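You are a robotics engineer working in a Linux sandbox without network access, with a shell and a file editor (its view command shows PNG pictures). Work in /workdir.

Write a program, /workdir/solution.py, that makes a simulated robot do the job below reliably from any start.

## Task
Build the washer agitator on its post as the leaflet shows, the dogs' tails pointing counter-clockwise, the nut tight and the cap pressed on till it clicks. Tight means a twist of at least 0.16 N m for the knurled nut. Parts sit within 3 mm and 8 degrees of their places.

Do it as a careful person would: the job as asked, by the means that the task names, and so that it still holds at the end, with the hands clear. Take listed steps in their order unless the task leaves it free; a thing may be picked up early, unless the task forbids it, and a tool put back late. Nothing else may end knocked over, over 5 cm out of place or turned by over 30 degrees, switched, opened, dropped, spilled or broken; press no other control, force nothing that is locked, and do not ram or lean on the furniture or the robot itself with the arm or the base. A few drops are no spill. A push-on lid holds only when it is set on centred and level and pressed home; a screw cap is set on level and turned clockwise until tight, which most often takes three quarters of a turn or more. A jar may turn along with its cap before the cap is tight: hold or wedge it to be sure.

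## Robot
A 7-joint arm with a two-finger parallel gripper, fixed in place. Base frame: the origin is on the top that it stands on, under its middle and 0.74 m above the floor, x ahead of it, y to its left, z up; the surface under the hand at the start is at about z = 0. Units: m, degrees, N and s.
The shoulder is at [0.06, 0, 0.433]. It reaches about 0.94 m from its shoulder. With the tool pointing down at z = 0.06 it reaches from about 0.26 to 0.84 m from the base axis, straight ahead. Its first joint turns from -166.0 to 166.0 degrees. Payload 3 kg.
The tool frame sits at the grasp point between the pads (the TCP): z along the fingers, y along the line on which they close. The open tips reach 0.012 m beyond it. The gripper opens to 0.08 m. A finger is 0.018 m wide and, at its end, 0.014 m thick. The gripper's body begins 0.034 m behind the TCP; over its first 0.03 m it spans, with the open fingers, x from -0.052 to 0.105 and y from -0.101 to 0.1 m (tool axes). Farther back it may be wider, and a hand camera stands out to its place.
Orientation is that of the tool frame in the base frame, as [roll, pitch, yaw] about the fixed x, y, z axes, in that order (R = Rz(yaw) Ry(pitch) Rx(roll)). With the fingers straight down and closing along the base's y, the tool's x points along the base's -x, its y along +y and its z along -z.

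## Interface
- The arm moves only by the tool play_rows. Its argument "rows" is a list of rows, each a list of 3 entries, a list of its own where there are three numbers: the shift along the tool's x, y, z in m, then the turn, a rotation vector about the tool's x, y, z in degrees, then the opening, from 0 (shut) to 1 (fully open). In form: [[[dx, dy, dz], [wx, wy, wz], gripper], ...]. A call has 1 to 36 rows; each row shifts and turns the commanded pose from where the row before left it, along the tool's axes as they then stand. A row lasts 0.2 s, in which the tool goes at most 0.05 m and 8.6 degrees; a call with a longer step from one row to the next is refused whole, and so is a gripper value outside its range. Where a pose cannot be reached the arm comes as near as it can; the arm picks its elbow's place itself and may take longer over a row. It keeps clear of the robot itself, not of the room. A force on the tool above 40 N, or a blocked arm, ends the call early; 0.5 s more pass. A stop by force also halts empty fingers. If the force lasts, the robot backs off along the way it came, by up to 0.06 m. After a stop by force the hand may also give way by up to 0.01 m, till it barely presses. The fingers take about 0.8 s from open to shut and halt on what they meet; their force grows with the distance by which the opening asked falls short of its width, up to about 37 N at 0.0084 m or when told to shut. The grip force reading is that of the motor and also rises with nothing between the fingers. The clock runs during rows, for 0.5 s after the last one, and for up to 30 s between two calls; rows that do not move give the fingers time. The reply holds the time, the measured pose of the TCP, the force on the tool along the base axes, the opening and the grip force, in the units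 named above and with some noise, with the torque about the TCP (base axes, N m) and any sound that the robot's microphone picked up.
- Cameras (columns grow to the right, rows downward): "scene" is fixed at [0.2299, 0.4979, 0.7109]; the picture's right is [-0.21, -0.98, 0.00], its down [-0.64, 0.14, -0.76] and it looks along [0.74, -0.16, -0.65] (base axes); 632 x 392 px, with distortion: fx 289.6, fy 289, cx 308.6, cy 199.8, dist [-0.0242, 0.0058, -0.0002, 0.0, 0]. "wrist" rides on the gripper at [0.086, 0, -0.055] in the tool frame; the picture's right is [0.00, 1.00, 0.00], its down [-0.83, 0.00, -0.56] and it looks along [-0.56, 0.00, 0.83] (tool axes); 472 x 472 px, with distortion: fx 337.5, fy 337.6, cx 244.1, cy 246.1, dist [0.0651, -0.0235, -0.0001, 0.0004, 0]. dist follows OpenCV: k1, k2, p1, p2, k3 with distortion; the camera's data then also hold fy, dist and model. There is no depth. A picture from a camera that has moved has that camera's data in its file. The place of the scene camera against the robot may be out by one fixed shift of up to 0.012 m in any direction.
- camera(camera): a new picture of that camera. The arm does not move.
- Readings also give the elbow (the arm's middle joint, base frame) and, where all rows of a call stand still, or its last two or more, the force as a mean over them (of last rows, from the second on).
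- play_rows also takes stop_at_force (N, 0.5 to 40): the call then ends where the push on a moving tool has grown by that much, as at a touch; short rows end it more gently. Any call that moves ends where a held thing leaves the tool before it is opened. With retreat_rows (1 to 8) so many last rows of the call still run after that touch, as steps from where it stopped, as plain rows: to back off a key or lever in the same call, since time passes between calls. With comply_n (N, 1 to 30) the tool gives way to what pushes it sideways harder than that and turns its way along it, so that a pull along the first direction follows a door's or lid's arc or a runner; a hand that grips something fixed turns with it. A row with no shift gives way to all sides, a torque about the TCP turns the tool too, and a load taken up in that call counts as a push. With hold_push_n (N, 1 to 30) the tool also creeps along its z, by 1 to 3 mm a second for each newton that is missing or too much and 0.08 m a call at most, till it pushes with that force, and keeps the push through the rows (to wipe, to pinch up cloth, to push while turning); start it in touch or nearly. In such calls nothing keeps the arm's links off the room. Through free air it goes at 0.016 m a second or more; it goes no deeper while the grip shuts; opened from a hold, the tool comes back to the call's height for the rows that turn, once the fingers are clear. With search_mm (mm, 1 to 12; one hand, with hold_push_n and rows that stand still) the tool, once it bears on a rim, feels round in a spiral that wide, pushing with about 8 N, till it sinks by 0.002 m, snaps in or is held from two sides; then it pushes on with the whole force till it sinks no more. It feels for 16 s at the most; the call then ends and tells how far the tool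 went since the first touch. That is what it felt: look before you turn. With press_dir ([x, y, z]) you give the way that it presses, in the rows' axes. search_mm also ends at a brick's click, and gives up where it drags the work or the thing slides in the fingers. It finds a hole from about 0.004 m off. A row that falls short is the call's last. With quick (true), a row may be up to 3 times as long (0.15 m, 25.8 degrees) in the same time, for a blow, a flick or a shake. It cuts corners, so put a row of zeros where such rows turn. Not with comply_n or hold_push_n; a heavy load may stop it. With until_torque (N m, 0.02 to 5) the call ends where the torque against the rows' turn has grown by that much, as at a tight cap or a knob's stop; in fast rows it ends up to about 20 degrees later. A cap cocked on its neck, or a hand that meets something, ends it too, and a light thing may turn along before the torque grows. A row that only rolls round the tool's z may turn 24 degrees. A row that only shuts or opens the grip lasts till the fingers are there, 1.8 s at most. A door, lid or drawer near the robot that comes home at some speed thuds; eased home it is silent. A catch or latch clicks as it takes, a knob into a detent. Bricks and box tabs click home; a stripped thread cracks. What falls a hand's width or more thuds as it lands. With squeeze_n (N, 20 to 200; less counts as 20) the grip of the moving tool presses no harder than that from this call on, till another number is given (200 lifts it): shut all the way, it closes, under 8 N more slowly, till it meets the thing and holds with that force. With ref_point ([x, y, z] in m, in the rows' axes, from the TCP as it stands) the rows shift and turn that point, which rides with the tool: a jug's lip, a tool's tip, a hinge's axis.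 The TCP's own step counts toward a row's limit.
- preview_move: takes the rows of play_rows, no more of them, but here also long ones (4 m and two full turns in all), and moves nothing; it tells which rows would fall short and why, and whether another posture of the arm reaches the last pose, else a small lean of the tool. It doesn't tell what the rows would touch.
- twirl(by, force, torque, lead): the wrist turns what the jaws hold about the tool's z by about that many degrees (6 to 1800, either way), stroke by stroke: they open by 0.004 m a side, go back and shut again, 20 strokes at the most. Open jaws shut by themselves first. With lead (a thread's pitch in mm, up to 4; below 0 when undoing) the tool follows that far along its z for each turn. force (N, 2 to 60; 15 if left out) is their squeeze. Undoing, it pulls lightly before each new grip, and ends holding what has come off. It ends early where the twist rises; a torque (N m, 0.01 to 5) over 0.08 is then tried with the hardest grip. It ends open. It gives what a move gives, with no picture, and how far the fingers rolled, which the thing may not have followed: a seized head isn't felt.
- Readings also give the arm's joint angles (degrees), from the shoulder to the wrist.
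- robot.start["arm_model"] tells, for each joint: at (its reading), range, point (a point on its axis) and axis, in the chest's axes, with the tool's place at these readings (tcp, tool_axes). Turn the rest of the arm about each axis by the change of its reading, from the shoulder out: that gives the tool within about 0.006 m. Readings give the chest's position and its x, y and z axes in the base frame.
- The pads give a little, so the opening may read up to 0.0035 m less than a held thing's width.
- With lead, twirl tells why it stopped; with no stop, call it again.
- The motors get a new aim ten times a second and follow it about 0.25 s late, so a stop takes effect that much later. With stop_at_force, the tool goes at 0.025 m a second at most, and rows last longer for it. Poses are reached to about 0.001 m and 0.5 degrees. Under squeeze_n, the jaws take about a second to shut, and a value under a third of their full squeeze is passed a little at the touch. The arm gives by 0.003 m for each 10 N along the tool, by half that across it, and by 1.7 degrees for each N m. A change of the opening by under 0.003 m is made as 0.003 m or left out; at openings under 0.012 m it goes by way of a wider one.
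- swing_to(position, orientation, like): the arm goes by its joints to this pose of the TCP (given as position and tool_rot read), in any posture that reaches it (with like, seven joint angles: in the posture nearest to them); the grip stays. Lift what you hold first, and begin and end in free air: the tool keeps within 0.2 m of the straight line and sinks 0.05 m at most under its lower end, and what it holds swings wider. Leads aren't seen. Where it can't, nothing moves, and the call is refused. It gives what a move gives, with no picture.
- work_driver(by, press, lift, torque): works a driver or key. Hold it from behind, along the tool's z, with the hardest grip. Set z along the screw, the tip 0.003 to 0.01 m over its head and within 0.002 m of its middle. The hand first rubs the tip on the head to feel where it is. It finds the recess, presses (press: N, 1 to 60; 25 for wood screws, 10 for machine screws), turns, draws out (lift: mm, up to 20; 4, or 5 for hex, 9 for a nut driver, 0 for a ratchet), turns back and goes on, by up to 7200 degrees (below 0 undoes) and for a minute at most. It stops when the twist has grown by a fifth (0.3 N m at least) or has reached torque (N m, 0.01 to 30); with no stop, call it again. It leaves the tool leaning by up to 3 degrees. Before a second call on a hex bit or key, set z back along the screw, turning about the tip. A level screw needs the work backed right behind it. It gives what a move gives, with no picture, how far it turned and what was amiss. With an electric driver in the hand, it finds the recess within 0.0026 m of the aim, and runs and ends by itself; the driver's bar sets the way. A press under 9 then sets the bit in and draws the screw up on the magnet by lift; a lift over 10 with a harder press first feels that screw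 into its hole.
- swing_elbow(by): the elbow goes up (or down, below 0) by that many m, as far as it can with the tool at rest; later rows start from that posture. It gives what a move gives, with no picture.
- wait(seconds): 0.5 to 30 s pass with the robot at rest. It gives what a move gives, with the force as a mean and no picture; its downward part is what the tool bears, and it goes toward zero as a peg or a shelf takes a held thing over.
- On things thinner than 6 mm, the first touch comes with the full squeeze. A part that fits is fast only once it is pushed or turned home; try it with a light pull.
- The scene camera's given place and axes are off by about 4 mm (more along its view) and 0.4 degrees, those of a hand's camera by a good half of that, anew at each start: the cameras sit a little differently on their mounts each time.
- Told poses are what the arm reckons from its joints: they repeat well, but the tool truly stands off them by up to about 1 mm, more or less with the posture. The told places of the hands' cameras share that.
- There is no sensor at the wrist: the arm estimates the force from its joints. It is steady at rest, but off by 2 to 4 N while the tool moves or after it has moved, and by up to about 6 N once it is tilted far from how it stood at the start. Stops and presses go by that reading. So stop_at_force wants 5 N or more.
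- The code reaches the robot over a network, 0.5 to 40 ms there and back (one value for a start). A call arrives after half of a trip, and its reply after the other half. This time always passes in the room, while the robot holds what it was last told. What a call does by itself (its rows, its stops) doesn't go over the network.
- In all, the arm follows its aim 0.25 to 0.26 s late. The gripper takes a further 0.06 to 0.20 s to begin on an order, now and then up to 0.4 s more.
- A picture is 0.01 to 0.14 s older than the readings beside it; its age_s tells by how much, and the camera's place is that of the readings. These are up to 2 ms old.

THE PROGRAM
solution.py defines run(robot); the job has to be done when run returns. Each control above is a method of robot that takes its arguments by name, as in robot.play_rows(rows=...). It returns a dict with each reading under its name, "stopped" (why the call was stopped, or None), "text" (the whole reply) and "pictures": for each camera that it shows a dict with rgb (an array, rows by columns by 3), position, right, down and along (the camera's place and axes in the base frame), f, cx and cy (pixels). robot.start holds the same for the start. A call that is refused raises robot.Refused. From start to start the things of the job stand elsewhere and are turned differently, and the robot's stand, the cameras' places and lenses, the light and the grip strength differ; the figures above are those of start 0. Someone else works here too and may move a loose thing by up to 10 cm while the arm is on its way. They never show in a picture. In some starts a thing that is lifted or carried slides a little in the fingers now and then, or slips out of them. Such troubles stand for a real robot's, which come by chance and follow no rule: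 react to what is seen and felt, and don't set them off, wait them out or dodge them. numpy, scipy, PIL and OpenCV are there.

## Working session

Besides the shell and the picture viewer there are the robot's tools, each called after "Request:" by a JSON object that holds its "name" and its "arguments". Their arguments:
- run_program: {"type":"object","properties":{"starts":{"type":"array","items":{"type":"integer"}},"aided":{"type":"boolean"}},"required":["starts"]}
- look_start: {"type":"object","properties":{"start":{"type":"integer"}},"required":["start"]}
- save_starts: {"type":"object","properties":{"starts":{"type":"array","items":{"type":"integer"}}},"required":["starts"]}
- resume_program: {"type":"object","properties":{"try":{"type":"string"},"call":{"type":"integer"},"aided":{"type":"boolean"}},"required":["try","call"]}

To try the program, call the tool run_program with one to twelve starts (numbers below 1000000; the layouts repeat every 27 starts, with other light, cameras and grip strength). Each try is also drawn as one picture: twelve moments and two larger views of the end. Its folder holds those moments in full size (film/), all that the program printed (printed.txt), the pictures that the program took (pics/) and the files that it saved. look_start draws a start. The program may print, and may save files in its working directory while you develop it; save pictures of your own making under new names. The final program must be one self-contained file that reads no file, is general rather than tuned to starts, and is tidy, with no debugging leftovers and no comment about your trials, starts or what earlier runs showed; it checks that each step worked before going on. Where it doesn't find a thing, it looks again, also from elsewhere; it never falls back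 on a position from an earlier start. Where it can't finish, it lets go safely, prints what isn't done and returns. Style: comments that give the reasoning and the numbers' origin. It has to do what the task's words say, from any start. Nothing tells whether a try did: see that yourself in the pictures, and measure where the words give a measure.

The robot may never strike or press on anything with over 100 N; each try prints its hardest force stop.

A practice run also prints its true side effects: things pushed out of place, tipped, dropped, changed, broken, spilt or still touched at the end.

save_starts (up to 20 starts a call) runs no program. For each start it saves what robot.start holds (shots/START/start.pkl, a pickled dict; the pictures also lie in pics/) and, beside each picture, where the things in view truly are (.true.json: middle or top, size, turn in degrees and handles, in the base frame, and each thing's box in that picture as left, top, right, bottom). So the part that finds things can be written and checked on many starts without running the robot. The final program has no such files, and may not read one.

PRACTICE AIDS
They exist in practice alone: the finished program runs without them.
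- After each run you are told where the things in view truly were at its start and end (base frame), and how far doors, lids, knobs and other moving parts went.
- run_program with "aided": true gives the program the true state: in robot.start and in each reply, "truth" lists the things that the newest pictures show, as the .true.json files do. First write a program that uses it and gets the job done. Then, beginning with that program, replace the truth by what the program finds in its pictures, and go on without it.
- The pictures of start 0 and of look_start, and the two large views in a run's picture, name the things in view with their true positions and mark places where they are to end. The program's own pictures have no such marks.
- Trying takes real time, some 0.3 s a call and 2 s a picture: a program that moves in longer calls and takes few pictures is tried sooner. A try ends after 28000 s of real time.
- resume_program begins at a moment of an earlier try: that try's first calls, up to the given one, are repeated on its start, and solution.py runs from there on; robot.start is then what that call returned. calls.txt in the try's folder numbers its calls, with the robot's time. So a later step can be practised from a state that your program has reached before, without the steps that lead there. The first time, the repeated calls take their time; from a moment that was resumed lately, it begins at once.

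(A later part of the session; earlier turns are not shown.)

```bash
cd /workdir; cat src/a_head.py src/b_arm.py src/c_picture.py
```

```text
"""Builds the washer agitator on its post, in the order of the leaflet:
bearing ring, ratchet cam, four dogs, dog keeper, spiral auger, knurled nut, cap.

The hand camera finds the base and the parts. Each part is looked at again just before it is
gripped, is measured in the hand together with the place it goes to, is lowered under a force
guard and is looked at once more after the hand has let go.

Lengths are in metres and angles in radians, unless a name or a comment says otherwise.
"""
import itertools
from contextlib import suppress
from dataclasses import dataclass, replace
from functools import cached_property

import cv2
import numpy as np
from scipy.spatial import cKDTree
from scipy.spatial.transform import Rotation

UP = np.array([0.0, 0.0, 1.0])
DEG = np.pi / 180


class Trouble(Exception):
    """Something did not go as planned; the message says what."""


# ---------------------------------------------------------------------------------------------
# Geometry
# ---------------------------------------------------------------------------------------------

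def level(angle):
    """The level unit vector(s) at this angle from the base's x axis."""
    return np.stack([np.cos(angle), np.sin(angle), np.zeros_like(angle, dtype=float)], axis=-1)


def bearing(vector):
    return np.arctan2(vector[1], vector[0])


def wrap(angle, period=2 * np.pi):
    return (angle + period / 2) % period - period / 2


def turn(rotation_vector):
    return Rotation.from_rotvec(rotation_vector).as_matrix()


def turn_vector(matrix):
    return Rotation.from_matrix(matrix).as_rotvec()


def level_distance(a, b):
    return np.hypot(a[0] - b[0], a[1] - b[1])


def ramp(value, low, high):
    """0 at low, 1 at high, straight in between."""
    return np.clip((value - low) / (high - low), 0, 1)


@dataclass
class Pose:
    """A place p and axes R (as columns). a * b chains poses; a(points) maps points."""
    p: np.ndarray
    R: np.ndarray

    @staticmethod
    def upright(place, yaw=0.0):
        return Pose(np.array(place, float), turn(UP * yaw))

    def __mul__(self, other):
        return Pose(self.p + self.R @ other.p, self.R @ other.R)

    def __call__(self, points):
        return np.asarray(points, float) @ self.R.T + self.p

    def inverse(self):
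        return Pose(-self.R.T @ self.p, self.R.T)

    def shifted(self, by):
        return Pose(self.p + by, self.R)

    def raised(self, by):
        return self.shifted(UP * by)

    def at_height(self, z):
        return self.raised(z - self.p[2])

    @property
    def yaw(self):
        return bearing(self.R[:, 0])

    @property
    def lean(self):
        """The angle between the pose's z axis and the vertical."""
        return np.arccos(np.clip(self.R[2, 2], -1, 1))


def hand_axes(heading, tilt):
    """Tool axes with the fingers closing level. The camera's side of the hand faces `heading`;
    `tilt` leans the hand away from that side, which lifts the camera over the work."""
    ahead = level(heading)
    x = np.cos(tilt) * ahead + np.sin(tilt) * UP
    z = np.sin(tilt) * ahead - np.cos(tilt) * UP
    return np.column_stack([x, np.cross(z, x), z])


def heading_and_tilt(axes):
    return bearing(np.cross(UP, axes[:, 1])), np.arcsin(np.clip(axes[2, 0], -1, 1))


# ---------------------------------------------------------------------------------------------
# The arm: its joints, the room that it needs, and its moves
# ---------------------------------------------------------------------------------------------

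FULL_OPENING = 0.08
UNSEEN_HEIGHT = 0.29  # until the table has been seen, the hand stays over its tallest thing, the leaflet
STAND = np.array([(-0.20, -0.145), (0.155, 0.215)])  # two corners of the robot's own plate, as the hand camera shows it


class Kinematics:
    """The arm's model from robot.start, for many postures at once."""

    def __init__(self, start):
        model, chest = start["arm_model"], np.array(start["chest position"], float)
        self.at = np.radians(model["at"])
        self.low, self.high = np.radians(model["range"]).T
        self.points = np.array(model["point"]) + chest
        self.axes = np.array(model["axis"]) / np.linalg.norm(model["axis"], axis=1)[:, None]
        self.tool = Pose(np.array(model["tcp"]) + chest, turn(turn_vector(np.transpose(model["tool_axes"]))))
        self.shoulder = self.points[0]

    def forward(self, joints):
        """The TCP's places and axes, and each joint's point and axis."""
        R, p = np.tile(np.eye(3), (len(joints), 1, 1)), np.zeros((len(joints), 3))
        points, axes = [], []
        for point, axis, angle in zip(self.points, self.axes, (joints - self.at).T):
            points.append(p + R @ point)
            axes.append(R @ axis)
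            R = R @ turn(angle[:, None] * axis)
            p = points[-1] - R @ point
        return p + R @ self.tool.p, R @ self.tool.R, np.stack(points, 1), np.stack(axes, 1)

    def azimuth(self, place):
        return bearing(place - self.shoulder)

    def radius(self, place):
        return level_distance(place, self.shoulder)

    def solve(self, poses, seeds):
        """The posture nearest to each seed that reaches each pose, and its ease: 1 where it is far
        from the joints' limits and from losing a direction of motion, 0 where there is none."""
        places, axes = np.array([pose.p for pose in poses]), np.array([pose.R for pose in poses])
        joints = np.array(seeds, float)
        freedom = np.array([1, 1, 0.15, 1, 1, 1, 1])  # the third joint swings the elbow down: spare it
        for _ in range(30):
            p, R, points, directions = self.forward(joints)
            # 0.3 m for each radian makes turns and shifts comparable.
            error = np.hstack([places - p, 0.3 * turn_vector(axes @ R.transpose(0, 2, 1))])
            slopes = np.concatenate([np.cross(directions, p[:, None] - points), 0.3 * directions], 2)
            spared = slopes * freedom[:, None]
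            step = freedom * (spared @ np.linalg.solve(spared.transpose(0, 2, 1) @ spared + 2e-5 * np.eye(6),
                                                       error[..., None]))[..., 0]
            step *= np.minimum(1, 0.4 / np.maximum(np.abs(step).max(axis=1, keepdims=True), 1e-9))
            joints = np.clip(joints + step, self.low, self.high)
        slack = np.minimum(joints - self.low, self.high - joints).min(axis=1)
        weakest = np.linalg.svd(slopes, compute_uv=False)[:, -1]
        ease = np.minimum(ramp(slack, 1 * DEG, 15 * DEG), ramp(weakest, 0.015, 0.06))
        return joints, ease * (np.linalg.norm(error, axis=1) < 3e-4)

    def seeds(self, pose):
        """Rough elbow-up postures for a pose: the forearm unrolled, and rolled either way."""
        azimuth, middle = self.azimuth(pose.p), (self.low[6] + self.high[6]) / 2
        # The last joint stands at 0 with the camera toward the robot; a rolled forearm takes a share of its turn.
        roll = azimuth + np.pi - heading_and_tilt(pose.R)[0]
        return [[azimuth, 25 * DEG, 0, 110 * DEG, forearm, 35 * DEG, middle + wrap(roll - 0.9 * forearm - middle)]
                for forearm in (0, 80 * DEG, -80 * DEG)]


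def hand_boxes(opening):
    """The hand as boxes (pose in the tool frame, half sizes), from its given spans and from side views."""
    def box(middle, half, pitch=0.0):
        return Pose(np.array(middle), turn([0, pitch * DEG, 0])), np.array(half)

    boxes = [box((0, 0, -0.067), (0.019, 0.102, 0.033)),  # body
             box((0, 0, -0.120), (0.042, 0.042, 0.035)),  # flange
             box((-0.041, 0, -0.062), (0.012, 0.018, 0.020)),  # block on the side without the camera
             box((0.089, 0, -0.064), (0.016, 0.016, 0.012), -34),  # camera
             box((0.050, 0, -0.085), (0.030, 0.006, 0.006), -22)]  # its bracket
    for side in (-1, 1):
        boxes += [box((0, side * (opening / 2 + 0.007), 0.001), (0.009, 0.007, 0.011)),
                  box((0, side * (opening / 2 + 0.017), -0.022), (0.011, 0.011, 0.012))]
    return boxes


BOX_CORNERS = np.array([(x, y, z) for x in (-1, 1) for y in (-1, 1) for z in (-1, 1)])


def cylinder_points(radius, low, high, spacing=0.008):
    """Points on the wall and the top of an upright cylinder."""
    rings = [(radius, z) for z in np.linspace(low, high, 2 + int((high - low) / spacing))]
    rings += [(r, high) for r in np.arange(0, radius, spacing * 1.5)]
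    return np.vstack([level(np.linspace(0, 2 * np.pi, 4 + int(2 * np.pi * r / spacing), endpoint=False)) * r + UP * z
                      for r, z in rings])


def sheet_points(corner, side_a, side_b, spacing):
    a, b = (np.linspace(0, 1, 2 + int(np.linalg.norm(side) / spacing))[:, None] * side for side in (side_a, side_b))
    return (np.asarray(corner) + a[:, None] + b[None]).reshape(-1, 3)


def distance_to_line(points, a, b):
    """How near the points come to the stretch from a to b."""
    share = np.clip((points - a) @ (b - a) / np.sum((b - a) ** 2), 0, 1)
    return np.linalg.norm(points - a - share[:, None] * (b - a), axis=1).min()


class Room:
    """What the arm must keep clear of: named clouds of points, a floor, and walls."""

    def __init__(self, kinematics):
        self.kinematics = kinematics
        self.floor = UNSEEN_HEIGHT
        self.walls = []  # for each a point on it, its normal toward the robot, and its height
        size = np.diag([*(STAND[1] - STAND[0]), 0])
        plate = [sheet_points((*STAND[0], z), size[0], size[1], 0.018) for z in (0.07, 0.10)]
        self.clouds = {"stand": np.vstack(plate + [cylinder_points(0.08, 0.10, 0.40, 0.03) + kinematics.shoulder * [1, 1, 0]])}

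    def points(self, skip=()):
        return np.vstack([cloud for name, cloud in self.clouds.items() if name not in skip])

    def clearance(self, poses, joints, opening, skip=(), load=()):
        """For each pose, the least distance of the hand, the forearm and the load from anything.
        The load is a list of cylinders in the tool frame. It and the fingers may come down to the floor."""
        points = self.points(skip)
        boxes = hand_boxes(opening)
        corners = np.vstack([frame(BOX_CORNERS * half) for frame, half in boxes[:5]])
        result = []
        for pose, link, axis in zip(poses, *self.kinematics.forward(np.asarray(joints))[2:]):
            near = pose.inverse()(points[np.linalg.norm(points - pose([0, 0, -0.05]), axis=1) < 0.2])
            gaps = [0.1, pose(corners)[:, 2].min() - self.floor]
            for frame, half in boxes:
                gaps.append(np.linalg.norm(np.maximum(np.abs(frame.inverse()(near)) - half, 0), axis=1).min(initial=1))
            for frame, radius, low, high in load:
                x, y, z = frame.inverse()(near).T
                gaps.append(np.hypot(np.maximum(np.hypot(x, y) - radius, 0), z - np.clip(z, low, high)).min(initial=1))
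            # The wrist and the forearm as capsules, with the links' radii. The forearm holds the wrist from one side.
            back, wrist, elbow, fork = pose([0, 0, -0.24]), link[5], link[3], link[5] + 0.08 * axis[5]
            for a, b, radius in ((pose([0, 0, -0.16]), back, 0.052), (link[6], wrist, 0.06), (wrist, elbow, 0.065),
                                 (fork, fork - 0.15 * axis[4], 0.052)):
                gaps += [distance_to_line(points, a, b) - radius, min(a[2], b[2]) - radius - self.floor]
            for point, normal, height in self.walls:
                for ends, radius in ((pose(corners), 0.0), (np.array([back, wrist, elbow, fork]), 0.07)):
                    gaps.append(np.maximum((ends - point) @ normal, ends[:, 2] - height).min() - radius)
            result.append(min(gaps))
        return np.array(result)


def between(a, b, step, angle=7 * DEG):
    """Poses from just after a up to b, at most `step` and `angle` apart."""
    swing = turn_vector(b.R @ a.R.T)
    count = int(np.ceil(max(np.linalg.norm(b.p - a.p) / step, np.linalg.norm(swing) / angle, 1e-6)))
    return [Pose(a.p + (b.p - a.p) * k / count, turn(swing * k / count) @ a.R) for k in range(1, count + 1)]


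@dataclass
class Approach:
    """Poses that the hand goes through in straight lines, from a free one in to the work."""
    poses: list
    cost: float = 0.0
    joints: np.ndarray = None  # the posture at the first pose, once it is planned
    label: object = None


class Arm:
    """The robot with its last readings. Rows count from the commanded pose, so that is kept as `aim`."""

    def __init__(self, robot):
        self.robot = robot
        self.kinematics = Kinematics(robot.start)
        self.room = Room(self.kinematics)
        self.sounds = ""  # all that has been heard since this was last emptied
        self.read(robot.start)
        self.aim = self.pose
        self.asked_opening = FULL_OPENING
        self.load = ()
        self.variety = 0.0  # chance costs up to this size make a retry take another way
        self.chance = np.random.default_rng(0)
        self.hub = None  # a high pose and its posture from which the whole table can be reached
        self.mount = self.pose.inverse() * Picture(robot.start["pictures"]["wrist"]).camera

    def read(self, reply):
        self.reply = reply
        self.pose = Pose(np.array(reply["position"], float),
                         Rotation.from_euler("xyz", reply["tool_rot"], degrees=True).as_matrix())
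        self.joints = np.radians(reply["joint angles"])
        self.opening, self.grip_force = reply["opening"], reply["grasp_force"]
        self.sounds += reply.get("heard", "")

    def call(self, control, **arguments):
        """Uses one of the robot's controls. Gives the reason for a stop, or None."""
        try:
            self.read(getattr(self.robot, control)(**arguments))
        except self.robot.Refused as refusal:
            self.aim = self.pose
            raise Trouble(f"{control} was refused ({refusal})") from refusal
        return self.reply["stopped"]

    def look(self):
        return Picture(self.robot.camera(camera="wrist")["pictures"]["wrist"], self)

    def play(self, poses, **options):
        """One row for each pose. Gives the reason for a stop, or None."""
        for first in range(0, len(poses), 36):
            rows = []
            for pose in poses[first:first + 36]:
                step = self.aim.inverse() * pose
                rows.append([step.p.tolist(), np.degrees(turn_vector(step.R)).tolist(), self.asked_opening / FULL_OPENING])
                self.aim = pose
            stopped = self.call("play_rows", rows=rows, **options)
            if stopped or "hold_push_n" in options:
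                self.aim = self.pose
            if stopped:
                return stopped
        return None

    def move(self, *goals, step=0.02, **options):
        """Straight moves through free air, ending at rest."""
        poses = [self.aim]
        for goal in goals:
            poses += between(poses[-1], goal, step)
        self.check_arrival(self.play(poses[1:] + poses[-1:] * 2, **options))

    def check_arrival(self, stopped):
        off = self.aim.inverse() * self.pose
        miss, twist = np.linalg.norm(off.p), np.linalg.norm(turn_vector(off.R))
        if stopped or miss > 0.0015 or twist > 1 * DEG:  # more than the arm's own scatter: the aim has been lost
            self.aim = self.pose
        if stopped or miss > 0.005 or twist > 3 * DEG:
            raise Trouble(f"a move was cut short ({stopped or 'out of reach'})")

    def set_opening(self, opening, **options):
        self.asked_opening = opening
        self.play([self.aim], **options)

    def swing(self, goal, joints, halvings=3):
        """Goes by the joints. swing_to refuses some long ways; their halves it takes."""
        way = np.linspace(self.joints, joints, 9)
        places, axes = self.kinematics.forward(way)[:2]
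        try:
            stopped = self.call("swing_to", position=goal.p.tolist(), like=np.degrees(joints).tolist(),
                                orientation=Rotation.from_matrix(goal.R).as_euler("xyz", degrees=True).tolist())
        except Trouble:
            if not halvings:
                raise
            self.swing(Pose(places[4], axes[4]), way[4], halvings - 1)
            self.swing(goal, joints, halvings - 1)
        else:
            self.aim = goal
            self.check_arrival(stopped)

    def choose(self, approaches, opening, skip=()):
        """The approach that is easiest for the arm and clearest of other things, or None."""
        kin = self.kinematics
        tries = [(approach, seed) for approach in approaches for seed in kin.seeds(approach.poses[0])]
        if not tries:
            return None
        postures, ease = [[seed for _, seed in tries]], 1.0
        for stage in range(len(approaches[0].poses)):
            joints, stage_ease = kin.solve([approach.poses[stage] for approach, _ in tries], postures[-1])
            if stage:  # a posture that changes much on the short way in is near a flip of the wrist
                stage_ease = stage_ease * ramp(-np.abs(joints - postures[-1]).max(axis=1), -50 * DEG, -25 * DEG)
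            postures.append(joints)
            ease = np.minimum(ease, stage_ease)
        postures = np.stack(postures[1:], axis=1)
        first = postures[:, 0]
        costs = (np.array([approach.cost for approach, _ in tries]) + 3 * (1 - ease) + 0.3 * first[:, 4] ** 2
                 + 3 * np.abs(first[:, 2]) + 0.1 * np.abs(first - self.joints).max(axis=1)
                 + self.variety * self.chance.random(len(tries)))
        best = None
        for k in np.argsort(costs):
            if best is not None and costs[k] > best.cost:
                break
            if ease[k] <= 0:
                continue
            approach = tries[k][0]
            poses, joints = approach.poses[:1], [first[k]]
            for stage, goal in enumerate(approach.poses[1:]):
                leg = between(poses[-1], goal, 0.02)
                poses = poses + leg
                joints += list(np.linspace(*postures[k, stage:stage + 2], len(leg) + 1)[1:])
            gap = self.room.clearance(poses, joints, opening, skip).min()
            cost = costs[k] + 3 * ramp(-gap, -0.012, -0.003)
            if gap > 0.003 and (best is None or cost < best.cost):
                best = Approach(approach.poses, cost, first[k], approach.label)
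        return best

    def is_clear(self, pose):
        """Whether a pose near the present one can be reached and is clear of all things."""
        joints, ease = self.kinematics.solve([pose], [self.joints])
        return ease[0] > 0 and self.room.clearance([pose], joints, self.asked_opening)[0] > 0.002

    def least_gap(self, first, last):
        """How near the arm and its load come to anything between two postures."""
        joints = np.linspace(first, last, 2 + int(np.abs(last - first).max() / (2 * DEG)))
        poses = [Pose(p, R) for p, R in zip(*self.kinematics.forward(joints)[:2])]
        lowest = [pose.p[2] - 0.015 for pose in poses]
        lowest += [(pose * frame).p[2] - radius * np.sin((pose * frame).lean) for pose in poses for frame, radius, _, _ in self.load[:1]]
        gaps = self.room.clearance(poses, joints, max(self.opening, self.asked_opening), load=self.load)
        return min(gaps.min(), min(lowest) - self.room.floor)

    def route(self, goal, goal_joints):
        """Up, across and down: the lowest such way that is clear, as a list of (pose, posture); or None."""
        start = self.aim
        lowest = min(start.p[2], goal.p[2])
        for height in [lowest] + [z for z in (0.10, 0.14, 0.18, 0.22, 0.27, 0.33, 0.42) if z > lowest]:
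            a, b = (pose.at_height(max(height, pose.p[2])) for pose in (start, goal))
            (first, last), ease = self.kinematics.solve([a, b], [self.joints, goal_joints])
            rises, sinks = start.p[2] < height, goal.p[2] < height
            if (rises and ease[0] <= 0) or (sinks and ease[1] <= 0):
                continue
            # The short legs begin or end near the work; the long one is known only as well as the arm's model.
            legs = ((first, last, 0.018), (self.joints, first, 0.002), (last, goal_joints, 0.002))
            if all(self.least_gap(p, q) > margin for p, q, margin in legs):
                return [(a, first)] * int(rises) + [(b, last)] + [(goal, goal_joints)] * int(sinks)
        return None

    def travel(self, approach):
        """Goes to the first pose of a planned approach; by way of the hub if there is no direct way."""
        goal = (approach.poses[0], approach.joints)
        direct = self.route(*goal)
        for stop in [goal] if direct or self.hub is None else [self.hub, goal]:
            way = direct or self.route(*stop)
            if way is None:
                raise Trouble("there is no clear way for the arm")
            for pose, joints in way:
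                self.swing(pose, joints)

# ---------------------------------------------------------------------------------------------
# Pictures, and the coarse search for things on the table
# ---------------------------------------------------------------------------------------------

class Picture:
    """One picture with its lens and its camera's pose (x right, y down, z along the view). The hand
    camera's told pose lies up to 1 mm off what the tool's reading gives, so it is taken from the arm."""

    def __init__(self, data, arm=None):
        self.rgb = np.asarray(data["rgb"], np.float32)
        self.focal = np.array([data["f"], data.get("fy", data["f"])], float)
        self.middle = np.array([data["cx"], data["cy"]], float)
        self.dist = np.array(data.get("dist", np.zeros(5)), float)
        axes = turn(turn_vector(np.column_stack([data["right"], data["down"], data["along"]])))
        self.camera = Pose(np.array(data["position"], float), axes)
        self.usable = np.ones(self.rgb.shape[:2], np.float32)
        if arm:
            self.tool, self.camera = arm.pose, arm.pose * arm.mount
            self.hide_fingers(arm.opening)

    def project(self, points, camera=None):
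        """Pixels of points in the base frame. What is behind or far beside the view lands outside."""
        camera = camera or self.camera
        seen = (points - camera.p) @ camera.R
        depth = np.maximum(seen[..., 2], 1e-6)
        x, y = np.clip(seen[..., 0] / depth, -1.5, 1.5), np.clip(seen[..., 1] / depth, -1.5, 1.5)
        k1, k2, p1, p2, k3 = self.dist
        r2 = x * x + y * y
        scale = 1 + r2 * (k1 + r2 * (k2 + r2 * k3))
        u = x * scale + 2 * p1 * x * y + p2 * (r2 + 2 * x * x)
        v = y * scale + p1 * (r2 + 2 * y * y) + 2 * p2 * x * y
        return np.stack([u, v], axis=-1) * self.focal + self.middle

    def sample(self, image, points):
        """The values of a picture-sized image at a 2-D array of points; 0 outside the picture."""
        pixels = self.project(points).astype(np.float32)
        return cv2.remap(image, pixels[..., 0], pixels[..., 1], cv2.INTER_LINEAR)

    def hide(self, corners, margin=2):
        """Marks the outline of a convex body as unusable."""
        hull = cv2.convexHull(np.round(self.project(corners)).astype(np.int32))
        cv2.fillConvexPoly(self.usable, hull, 0)
        cv2.polylines(self.usable, [hull], True, 0, 2 * margin + 1)

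    def hide_fingers(self, opening):
        for side in (-1, 1):
            for block in FINGER_BLOCKS:
                corners = [(x, side * (opening / 2 + y), z)
                           for half, inner, outer, z in block for x in (-half, half) for y in (inner, outer)]
                self.hide(self.tool(corners))

    @cached_property
    def gradients(self):
        """The change of the colours per pixel, rightward and downward, as a share of the brightness
        round about, so that edges in the shade count as much as those in the light."""
        image, around = (cv2.GaussianBlur(self.rgb, (0, 0), blur) for blur in (0.7, 3))
        return [1.7 * cv2.Scharr(image, -1, *axis, scale=1 / 32) / (around + 25) for axis in ((1, 0), (0, 1))]

    @cached_property
    def classes(self):
        """Soft masks by colour. They use log ratios against the table's own colour, so that neither
        shade nor the camera's warm or cool cast changes them much."""
        red, green, blue = cv2.split(np.log(cv2.GaussianBlur(self.rgb, (0, 0), 0.7) + 8))
        greenness, warmth, light = green - (red + blue) / 2, red - blue, (red + green + blue) / 3
        # The table's greenness is about 0.13; grey, white and blue parts stay under 0.05.
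        likely = (greenness > 0.07) & (greenness < 0.25) & (warmth > -0.05) & (warmth < 0.5) & (light > 3.5)
        if likely.sum() < 500:
            likely[:] = True
        greener, warmer, lighter = (value - np.median(value[likely]) for value in (greenness, warmth, light))
        is_green = ramp(greenness, 0.035, 0.075)
        is_blue = ramp(-warmer, 0.15, 0.3) * ramp(blue - green, -0.08, 0.0)
        is_yellow = ramp(warmer, 0.15, 0.35) * ramp(greenness, 0.08, 0.14) * ramp(lighter, -0.6, -0.3)
        # The cream keeper is nearly as green as the table, but lighter by 0.35 or more.
        is_cream = ramp(lighter / 0.45 - greener / 0.10, 0.9, 1.2) * ramp(lighter, 0.15, 0.3)
        is_floor = ramp(warmer, 0.25, 0.45)  # the wooden floor beyond the table's edge
        is_table = is_green * (1 - is_blue) * (1 - is_yellow) * (1 - is_cream) * (1 - is_floor)
        other = (1 - is_table) * (1 - is_blue)
        black = ramp(-lighter, 0.9, 1.4)
        classes = {
            "table": is_table * (1 - black), "blue": is_blue, "yellow": is_yellow,
            "white": other * ramp(lighter, 0.0, 0.25),
            "dark": np.maximum(other * ramp(-lighter, -0.25, 0.0), black * (1 - is_blue)),
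        }
        classes["not blue"] = 1 - is_blue
        classes["not white"] = 1 - classes["white"]
        classes["not table"] = 1 - classes["table"]
        return classes


# A finger as two blocks, each given by two sections (half width in x, inner and outer y from the
# pad's face, z), in the tool frame: the padded tip, and the shank that slants out to the body.
FINGER_BLOCKS = (((0.0095, 0.0, 0.015, 0.0125), (0.0095, 0.0, 0.015, -0.010)),
                 ((0.0095, 0.006, 0.017, -0.006), (0.011, 0.010, 0.028, -0.034)))


def table_grid(middle, half, cell):
    steps = np.arange(-round(half / cell), round(half / cell) + 1) * cell
    return np.dstack([*np.meshgrid(middle[0] + steps, middle[1] + steps), np.zeros((len(steps),) * 2)])


def score_map(pictures, looks, middle, half, ground=lambda places: 0.0):
    """How much each place in a square on the table looks like a round thing, as a mean over the
    pictures that show it. `looks` lists rings about the thing's axis (colour class, inner radius,
    outer radius, height, weight); the score is the product of their shares, each to its weight.
    `ground` gives the height of what a thing would lie on; where that is raised, it counts as table."""
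    reach = max(outer for _, _, outer, _, _ in looks)
    cell = max(0.002, reach / 20)
    places, border = table_grid(middle, half + reach, cell), slice(round(reach / cell), -round(reach / cell))
    places[..., 2] = ground(places)
    total, weight = np.zeros(places.shape[:2]), np.zeros(places.shape[:2])
    for picture in pictures:
        score, shown = 1.0, 1.0
        for name, inner, outer, height, power in looks:
            size = np.arange(-np.ceil(outer / cell), np.ceil(outer / cell) + 1) * cell
            radius = np.hypot(*np.meshgrid(size, size))
            kernel = ((radius >= inner) & (radius <= outer)).astype(np.float32)
            layers = picture.sample(np.dstack([picture.usable, picture.usable * picture.classes[name]]), places + UP * height)
            if name == "table":
                layers[places[..., 2] > 0.003] = 1
            usable, matching = cv2.split(cv2.filter2D(layers, -1, kernel / kernel.sum(), borderType=cv2.BORDER_CONSTANT))
            score = score * np.clip(matching / np.maximum(usable, 1e-3), 0, 1) ** power
            shown = shown * ramp(usable, 0.5, 0.9)
        # Near and steep views count most.
        offset = picture.camera.p - places
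        quality = shown * (offset[..., 2] / np.sum(offset ** 2, axis=-1)) ** 2
        total += quality * score
        weight += quality
    return places[border, border], (total / (weight + 0.05))[border, border]


def best_places(places, score, count, apart):
    """Up to `count` (score, place) peaks that lie at least `apart` from each other."""
    score, peaks = score.copy(), []
    for _ in range(count):
        best = np.unravel_index(np.argmax(score), score.shape)
        distance = np.linalg.norm(places - places[best], axis=-1)
        top = (distance < apart / 2) * np.maximum(score - 0.8 * score[best], 0)
        if top.sum() <= 0:
            break
        peaks.append((float(score[best]), np.tensordot(top, places, 2) / top.sum()))
        score[distance < apart] = 0
    return peaks
```

```bash
cd /workdir; cat src/d_fit.py src/e_parts.py
```

```text
# ---------------------------------------------------------------------------------------------
# Exact poses: a model's edges are laid on the edges in the picture
# ---------------------------------------------------------------------------------------------

@dataclass
class Edges:
    """Points on a body's edges with the way that each edge runs. A point with a `facing` is the
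    foot of a wall and shows only from that side. One that runs no way lies on a smooth face and
    shows where the view grazes it."""
    points: np.ndarray
    along: np.ndarray
    facing: np.ndarray

    def __add__(self, other):
        return Edges(*(np.vstack(pair) for pair in zip(vars(self).values(), vars(other).values())))

    def __getitem__(self, which):
        return Edges(self.points[which], self.along[which], self.facing[which])

    def placed(self, pose):
        return Edges(pose(self.points), self.along @ pose.R.T, self.facing @ pose.R.T)

    def fourfold(self):
        return sum((self.placed(Pose.upright([0, 0, 0], k * 90 * DEG)) for k in (1, 2, 3)), self)


def circle(radius, z, count, foot=0, span=(0, 360), middle=(0, 0)):
    """A level circle or arc. foot is 1 at the foot of an outer wall, -1 at that of a bore."""
    angles = (span[0] + (np.arange(count) + 0.5) / count * (span[1] - span[0])) * DEG
    return Edges(level(angles) * radius + [*middle, z], level(angles + 90 * DEG), level(angles) * foot)


def lines(corners, z, count, foot=0):
    """The straight edges through these corners (counter-clockwise), `count` points on each."""
    corners = np.array([[x, y, z] for x, y in corners])
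    share = 0.1 + 0.8 * (np.arange(count)[:, None] + 0.5) / count
    points = np.vstack([a + share * (b - a) for a, b in zip(corners, corners[1:])])
    along = np.repeat(np.diff(corners, axis=0), count, axis=0)
    along /= np.linalg.norm(along, axis=1)[:, None]
    return Edges(points, along, np.cross(along, UP) * foot)


def prism(outline, holes, height, rest):
    """The edges of a part with straight walls, from those at its foot, when it lies at the pose `rest`."""
    edges = []
    for z, face in ((0, -rest.R[:, 2]), (height, rest.R[:, 2])):
        rim, bores = (item.placed(rest * Pose.upright(UP * z)) for item in (outline, holes))
        if face[2] > 0.5:
            edges += [replace(rim, facing=0 * rim.facing), bores]
        elif face[2] < -0.5:
            edges += [rim]
        else:  # an upright face shows from its own side, but the upper part of its rim from all sides
            edges += [replace(rim, facing=(rim.facing[:, 2:] < 0.5) * face), replace(bores, facing=bores.facing + face)]
    return sum(edges[1:], edges[0])


def wall(radius, low, high):
    """The smooth side of a cylinder."""
    return smooth_face([(radius, z, 0.0) for z in np.linspace(low, high, 4)])


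def rounding(radius, z, across, up, span):
    """The smooth face that an ellipse with these half axes sweeps; span is that of its normal's slope."""
    slopes = np.arange(*span, 4) * DEG
    size = np.hypot(across * np.cos(slopes), up * np.sin(slopes))
    return smooth_face(list(zip(radius + across ** 2 * np.cos(slopes) / size, z + up ** 2 * np.sin(slopes) / size, slopes)))


def smooth_face(profile):
    """Points all round the z axis, from a profile's (radius, z, slope of the normal)."""
    out = level(np.arange(72) * 5 * DEG)
    points = np.vstack([out * radius + UP * z for radius, z, _ in profile])
    return Edges(points, np.zeros_like(points), np.vstack([out * np.cos(slope) + UP * np.sin(slope) for _, _, slope in profile]))


def in_sight(picture, pose, edges, blockers):
    """The edge points that the camera can see. Blockers are upright cylinders (pose, radius, from z, to z)."""
    points = pose(edges.points)
    to_camera = picture.camera.p - points
    to_camera /= np.linalg.norm(to_camera, axis=1)[:, None]
    smooth, toward = ~edges.along.any(axis=1), np.sum(edges.facing @ pose.R.T * to_camera, axis=1)
    shown = np.where(smooth, np.abs(toward) < 0.04, ~edges.facing.any(axis=1) | (toward > 0.1))
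    shown &= picture.sample(picture.usable, points[None])[0] > 0.99
    for frame, radius, low, high in blockers:
        start, way = frame.inverse()(points), to_camera @ frame.R
        enter, leave = (np.maximum((z - start[:, 2]) / np.maximum(way[:, 2], 1e-3), 0.0) for z in (low, high))
        nearest = -np.sum(start[:, :2] * way[:, :2], axis=1) / np.maximum(np.sum(way[:, :2] ** 2, axis=1), 1e-9)
        miss = np.linalg.norm(start[:, :2] + np.clip(nearest, enter, leave)[:, None] * way[:, :2], axis=1)
        shown &= (miss > radius) | (leave < 0.001)
    along = np.where(smooth[:, None], np.cross(edges.facing, to_camera @ pose.R), edges.along)
    return Edges(edges.points, along, edges.facing)[shown]


def pixels_and_normals(picture, pose, edges, camera=None):
    pixels = picture.project(pose(edges.points), camera)
    way = picture.project(pose(edges.points + 1e-4 * edges.along), camera) - pixels
    way /= np.maximum(np.linalg.norm(way, axis=1), 1e-9)[:, None]
    return pixels, np.column_stack([way[:, 1], -way[:, 0]])


def contrast_across(picture, pixels, normals):
    """How fast the colour changes along the normals, for a 2-D array of pixels."""
    pixels = pixels.astype(np.float32)
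    right, down = (cv2.remap(image, pixels[..., 0], pixels[..., 1], cv2.INTER_CUBIC) for image in picture.gradients)
    return np.linalg.norm(right * normals[..., :1] + down * normals[..., 1:], axis=-1)


def nearest_edges(picture, pixels, normals, reach):
    """For each pixel, the offset along its normal to the best edge within `reach` pixels, and a weight."""
    offsets = np.arange(-reach - 0.5, reach + 0.6, 0.5)
    contrast = contrast_across(picture, pixels[:, None] + offsets[None, :, None] * normals[:, None], normals[:, None])
    before, here, after = contrast[:, :-2], contrast[:, 1:-1], contrast[:, 2:]
    merit = ((here >= before) & (here > after)) * np.sqrt(here) * np.exp(-0.5 * (offsets[1:-1] / (0.7 * reach)) ** 2)
    rows, best = np.arange(len(pixels)), np.argmax(merit, axis=1)
    before, here, after = before[rows, best], here[rows, best], after[rows, best]
    fine = 0.25 * (before - after) / np.minimum(before - 2 * here + after, -1e-6)
    return offsets[1:-1][best] + np.clip(fine, -0.5, 0.5), (merit[rows, best] > 0) * ramp(here, *EDGE_CONTRAST)


# Colour change per pixel at which an edge begins to count and counts fully; grain stays below it.
EDGE_CONTRAST = (0.06, 0.22)


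def fit_edges(pictures, edges, blockers, poses_for, sigmas, start=None, reaches=(3, 2, 2)):
    """Finds the numbers x for which poses_for(x), a (camera, body) pose for each picture, lays the
    edges best. x is expected within `sigmas` of zero. Gives x and the share of edges that match."""
    sigmas = np.asarray(sigmas, float)
    x = np.zeros(len(sigmas)) if start is None else start
    for reach in reaches:
        found = []
        for picture, (camera, pose) in zip(pictures, poses_for(x)):
            shown = in_sight(picture, pose, edges, blockers(pose))
            if len(shown.points) < 8:
                return x, 0.0
            pixels, normals = pixels_and_normals(picture, pose, shown, camera)
            offsets, weights = nearest_edges(picture, pixels, normals, reach)
            found.append((shown.points, pixels + offsets[:, None] * normals, normals, weights))
        weights = np.concatenate([item[3] for item in found])

        def misses(values):
            return np.concatenate([np.sum((picture.project(pose(points), camera) - targets) * normals, axis=1)
                                   for picture, (camera, pose), (points, targets, normals, _)
                                   in zip(pictures, poses_for(values), found)])

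        for _ in range(4):
            miss = misses(x)
            slopes = np.column_stack([(misses(x + step) - miss) / 1e-2 for step in np.diag(sigmas) * 1e-2])
            trust = weights / (1 + (miss / (0.25 * reach)) ** 2) ** 2
            x = x - sigmas * np.linalg.solve(slopes.T @ (slopes * trust[:, None]) + np.eye(len(x)),
                                             slopes.T @ (trust * miss) + x / sigmas)
    return x, float(np.mean((np.abs(misses(x)) < 1.0) * ramp(weights, 0, 0.3)))


def locate(picture, kind, guess, ranges, others=(), frame=None):
    """The pose of a thing near a guess, and the share of its edges that match there. `ranges` says
    how far the guess may be off: three shifts along, and three turns about, the axes of `frame`
    (the guess itself if none is given). `others` are things that may hide it."""
    frame, ranges = frame or guess, np.asarray(ranges, float)
    inside = frame.inverse() * guess
    # The others, except wide discs, are made 1.5 mm fatter, since their places are known no better from a new side.
    hidden_by = [(axes, radius + 0.0015 * (high - low > 0.02 or radius < 0.01), low, high)
                 for thing in others for axes, radius, low, high in thing.kind.blockers(thing.pose)]

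    def pose_at(x):
        return frame * Pose(x[:3], turn(x[3:])) * inside

    def blockers(pose):
        return hidden_by + kind.blockers(pose)

    # First a grid, in steps that move the edges by about 1.5 pixels, or coarser if that is too many.
    shown = in_sight(picture, guess, kind.edges, blockers(guess))
    if len(shown.points) < 8:
        return guess, 0.0
    shown = shown[::1 + len(shown.points) // 90].placed(inside)
    pixel = np.linalg.norm(picture.camera.p - guess.p) / picture.focal[0]
    steps = 1.5 * pixel * np.array([1, 1, 1, 3 / kind.radius, 3 / kind.radius, 1.5 / kind.radius])
    while np.prod(2 * (ranges // steps) + 1) > 15000:
        steps *= 1.1
    grid = np.array(list(itertools.product(*(np.arange(-count, count + 1) * step for count, step in zip(ranges // steps, steps)))))
    axes, places = frame.R @ turn(grid[:, 3:]), frame(grid[:, :3])
    pixels, ahead = (picture.project(points @ axes.transpose(0, 2, 1) + places[:, None])
                     for points in (shown.points, shown.points + 1e-4 * shown.along))
    normals = (ahead - pixels)[..., ::-1] * [1, -1]
    normals /= np.maximum(np.linalg.norm(normals, axis=-1, keepdims=True), 1e-9)
    scores = np.mean(np.tanh(contrast_across(picture, pixels, normals) / 0.3), axis=1)
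    start = grid[np.argmax(scores - 0.02 * np.sum((grid / ranges) ** 2, axis=1))]
    x, match = fit_edges([picture], kind.edges, blockers, lambda x: [(picture.camera, pose_at(x))], ranges / 2, start)
    # A few edges match anywhere, so a pose at which the others hide most of the thing counts for less.
    pose = pose_at(x)
    seen, unhidden = (len(in_sight(picture, pose, kind.edges, by).points) for by in (blockers(pose), kind.blockers(pose)))
    return pose, match * min(1.0, seen / (0.6 * unhidden + 1))


# ---------------------------------------------------------------------------------------------
# The parts. Their sizes were measured from pictures taken from several sides, good to about
# 0.3 mm. A part's frame lies at its foot, on its bore.
# ---------------------------------------------------------------------------------------------

@dataclass(eq=False)
class Kind:
    name: str
    edges: Edges
    solids: tuple  # upright cylinders that make up its bulk: (radius, from z, to z[, x, y])
    looks: tuple  # for score_map
    period: float = 0.0  # the turn after which it looks the same; 0 if it is round
    width: float = 0.0  # between the pads
    finger_floor: float = 0.0  # the fingers must stay above this height over its foot
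    seat: float = 0.0  # the height of its foot over the table when it is in its place
    entry: float = 0.0  # the height of its foot at which it meets something that fits closely
    tilts: tuple = ()  # the hand's tilts (degrees) with which it can be brought to its place, best first
    across: float = 0.0  # for a part that is not round: `width` is along its y axis, and this along its x axis
    middle: tuple = (0, 0, 0)  # halfway between its ends
    roll: int = 0  # for a part that has fallen over: the way (1 or -1) to turn it about its y axis

    @cached_property
    def radius(self):
        return max(radius + np.linalg.norm(middle) for radius, _, _, *middle in self.solids)

    @cached_property
    def height(self):
        return max(solid[2] for solid in self.solids)

    def cylinders(self, pose):
        return [(pose * Pose.upright([*(middle or (0, 0)), 0]), radius, low, high) for radius, low, high, *middle in self.solids]

    def blockers(self, pose):
        """The solids, made a little slimmer and lower so that they don't hide their own edges."""
        return [(frame, radius - 0.0004, low, high - 0.0002) for frame, radius, low, high in self.cylinders(pose)]


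@dataclass(eq=False)
class Thing:
    kind: Kind
    pose: Pose

    def cloud(self):
        return np.vstack([frame(cylinder_points(*size)) for frame, *size in self.kind.cylinders(self.pose)])


POST_TIP = 0.142
# The feet of the cam's four tall pins, in its frame.
PINS = [Pose.upright([0, 0, 0.004], k * 90 * DEG) * Pose.upright([0.028, 0, 0]) for k in range(4)]

BASE = Kind(
    "base", period=90 * DEG,
    edges=lines([(0.085, -0.085), (0.085, 0.085)], 0.004, 18).fourfold() + circle(0.076, 0.009, 48) + circle(0.049, 0.050, 48),
    solids=((0.076, 0, 0.009), (0.049, 0, 0.050), (0.012, 0.050, 0.059), (0.007, 0.059, 0.087), (0.005, 0.087, POST_TIP)),
    looks=(("white", 0.0, 0.045, 0.050, 1), ("not table", 0.065, 0.082, 0.004, 2), ("table", 0.125, 0.150, 0.0, 2)))

# The first three go far down the post. The hand's body is 0.034 m behind the TCP and 0.019 m thick
# to either side, so it passes the 0.005 m post only when tilted by 40 degrees or more.
RING = Kind(
    "bearing ring", width=0.054, seat=0.050, entry=0.059, tilts=(44,),
    edges=circle(0.027, 0.010, 48) + circle(0.0126, 0.010, 24) + circle(0.027, 0, 32, foot=1) + circle(0.0124, 0, 24, foot=-1),
    solids=((0.027, 0, 0.010),),
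    looks=(("dark", 0.014, 0.025, 0.010, 3), ("table", 0.034, 0.043, 0.005, 1)))

CAM = Kind(
    "ratchet cam", period=90 * DEG, width=0.023, finger_floor=0.017, seat=0.060, entry=0.087, tilts=(44,),
    edges=circle(0.040, 0.004, 48) + circle(0.0115, 0.034, 24)
    + (lines([(0.0063, -0.0063), (0.0063, 0.0063)], 0.034, 4)  # the square bore
       + lines([(0.0263, 0.0067), (0.0338, 0.0067), (0.030, 0.020), (0.0263, 0.0067)], 0.004, 4)  # a white arrow
       + circle(0.0024, 0.018, 6, middle=PINS[0].p[:2])).fourfold(),
    solids=((0.040, 0, 0.004), (0.0115, 0.004, 0.034), *((0.0024, 0.004, 0.018, *pin.p[:2]) for pin in PINS)),
    looks=(("blue", 0.012, 0.027, 0.004, 1), ("blue", 0.032, 0.038, 0.004, 2), ("not blue", 0.045, 0.053, 0.004, 2),
           ("table", 0.047, 0.057, 0.0, 0.5)))

# A dog's tail points along its y axis and its teeth face its x axis. On the pin at the cam's +x,
# turned like the cam, its tail lies over the white arrow and points counter-clockwise. It is gripped
# end to end, since no finger fits between it and the hub.
DOG_OUTLINE = (circle(0.0064, 0, 14, foot=1, span=(170, 360)) + lines([(0.0064, 0), (0.0063, 0.0086)], 0, 5, foot=1)
               + lines([(0.0058, 0.0114), (0.0066, 0.0139)], 0, 1, foot=1) + lines([(0.0051, 0.0147), (0.0055, 0.0175)], 0, 1, foot=1)
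               + lines([(0.0039, 0.0207), (0.0003, 0.0206)], 0, 2, foot=1)
               + lines([(0.0003, 0.0206), (-0.0030, 0.0088), (-0.0061, 0.0020)], 0, 7, foot=1))
DOG_BORE = circle(0.0028, 0, 16)
DOG = Kind(
    "ratchet dog", period=360 * DEG, width=0.027, across=0.0128, middle=(0.001, 0.0071, 0),
    seat=0.064, entry=0.078, tilts=(45, 35, 22, 10, 0),
    edges=prism(DOG_OUTLINE, DOG_BORE, 0.012, Pose.upright([0, 0, 0])),
    solids=((0.0064, 0, 0.012), (0.0045, 0, 0.012, 0.0018, 0.009), (0.003, 0, 0.012, 0.0025, 0.017)),
    looks=(("yellow", 0.0, 0.006, 0.010, 1), ("table", 0.020, 0.028, 0.005, 1.5)))
# On the cam, a dog's foot is easily mixed up with the arrow and the shade beside it.
DOG_TOP = replace(DOG, edges=DOG.edges[DOG.edges.points[:, 2] > 0.006])
DOG_HEAD = circle(0.0046, 0.012, 8, span=(160, 380)).points

KEEPER = Kind(
    "dog keeper", width=0.036, finger_floor=0.003, seat=0.078, entry=0.094, tilts=(44,),
    edges=circle(0.039, 0.003, 48) + circle(0.018, 0.015, 28) + circle(0.0119, 0.015, 28),
    solids=((0.039, 0, 0.003), (0.018, 0.003, 0.015)),
    looks=(("white", 0.021, 0.036, 0.003, 2), ("not white", 0.0, 0.008, 0.015, 1), ("table", 0.044, 0.054, 0.0, 1)))

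AUGER = Kind(
    "spiral auger", width=0.054, finger_floor=0.060, seat=0.050, entry=0.069, tilts=(35, 20, 48, 0),
    edges=circle(0.0054, 0.0751, 24) + circle(0.0212, 0.0825, 24) + circle(0.0241, 0.0801, 24)
    + circle(0.0267, 0.0758, 24, foot=1) + circle(0.0454, 0.051, 40),
    solids=((0.060, 0, 0.030), (0.046, 0.030, 0.050), (0.027, 0.050, 0.075)),
    looks=(("white", 0.008, 0.042, 0.065, 2), ("not table", 0.0, 0.045, 0.060, 2), ("table", 0.072, 0.085, 0.035, 1)))

# The nut ends 6 mm deep in the auger's recess, so it is gripped by its upper half; it is turned
# about the tool's z, so the hand must be upright.
NUT = Kind(
    "knurled nut", width=0.027, finger_floor=0.008, seat=0.127, entry=POST_TIP, tilts=(0,),
    edges=circle(0.0135, 0.020, 32) + circle(0.0066, 0.020, 20) + circle(0.0039, 0.020, 14) + circle(0.0135, 0, 24, foot=1),
    solids=((0.0135, 0, 0.020),),
    looks=(("dark", 0.007, 0.012, 0.016, 2), ("table", 0.022, 0.030, 0.010, 2)))

CAP = Kind(
    "cap", width=0.055, finger_floor=0.004, seat=0.126, entry=0.132, tilts=(0, 20, 35, 48),
    edges=circle(0.0275, 0, 48, foot=1) + wall(0.0275, 0.004, 0.018)
    + rounding(0.0237, 0.0222, 0.0038, 0.0038, (2, 52)) + rounding(0, 0.0269, 0.0236, 0.0064, (62, 86)),
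    solids=((0.0275, 0, 0.0235), (0.015, 0.0235, 0.031)),
    looks=(("blue", 0.0, 0.025, 0.025, 2), ("not blue", 0.035, 0.042, 0.016, 2), ("table", 0.042, 0.052, 0.010, 0.5)))


def dog_on_side(way, droop):
    """A dog rolled about its length by a quarter turn; its tail then sinks to the table by `droop`."""
    rest = Pose(np.array([-0.006 * way, 0, 0.0064]), turn([0, way * 90 * DEG, 0]) @ turn(UP * droop))
    head = wall(0.0064, 0.002, 0.010)
    tip = Edges(np.array([(0.0024 - 0.0018 * way, 0.0206, z) for z in np.linspace(0.001, 0.011, 6)]), np.tile(UP, (6, 1)), np.zeros((6, 3)))
    return replace(DOG, edges=prism(DOG_OUTLINE, DOG_BORE, 0.012, rest) + (head[head.points[:, 1] < 0] + tip).placed(rest),
                   solids=((0.005, 0, 0.012), (0.005, 0, 0.004, 0, 0.015)), middle=(0, 0.0071, 0), roll=-way)


def nut_on_side():
    """The nut resting on its knurls. Its top, with the brass insert, faces x; its underside has a chamfered bore."""
    rest = Pose(np.array([-0.010, 0, 0.0137]), turn([0, 90 * DEG, 0]))
    ends = [replace(circle(radius, z, 20), facing=np.tile(way * UP, (20, 1))) for radius, z, way in ((0.0066, 0.020, 1), (0.005, 0, -1))]
    flanks = [lines([(-0.010, y), (0.010, y)], 0.0137, 4) for y in (-0.0137, 0.0137)]
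    body = prism(circle(0.0135, 0, 32, foot=1), circle(0.0039, 0, 8), 0.020, rest)
    return replace(NUT, edges=sum(flanks, body + (ends[0] + ends[1]).placed(rest)), solids=((0.010, 0, 0.026),),
                   period=360 * DEG, across=0.020, finger_floor=0.003, roll=-1)


# The wide parts land flat after a fall, but the small ones may tip over.
FALLEN = (
    dog_on_side(1, 2 * DEG), dog_on_side(-1, 20 * DEG), nut_on_side(),
    replace(DOG, edges=prism(DOG_OUTLINE, DOG_BORE, 0.012, Pose(UP * 0.012, turn([0, np.pi, 0]))),
            solids=((0.0064, 0, 0.012), (0.003, 0, 0.012, -0.0025, 0.017)), middle=(-0.001, 0.0071, 0), roll=-1))

STEPS = (RING, CAM, DOG, DOG, DOG, DOG, KEEPER, AUGER, NUT, CAP)  # the leaflet's order
```

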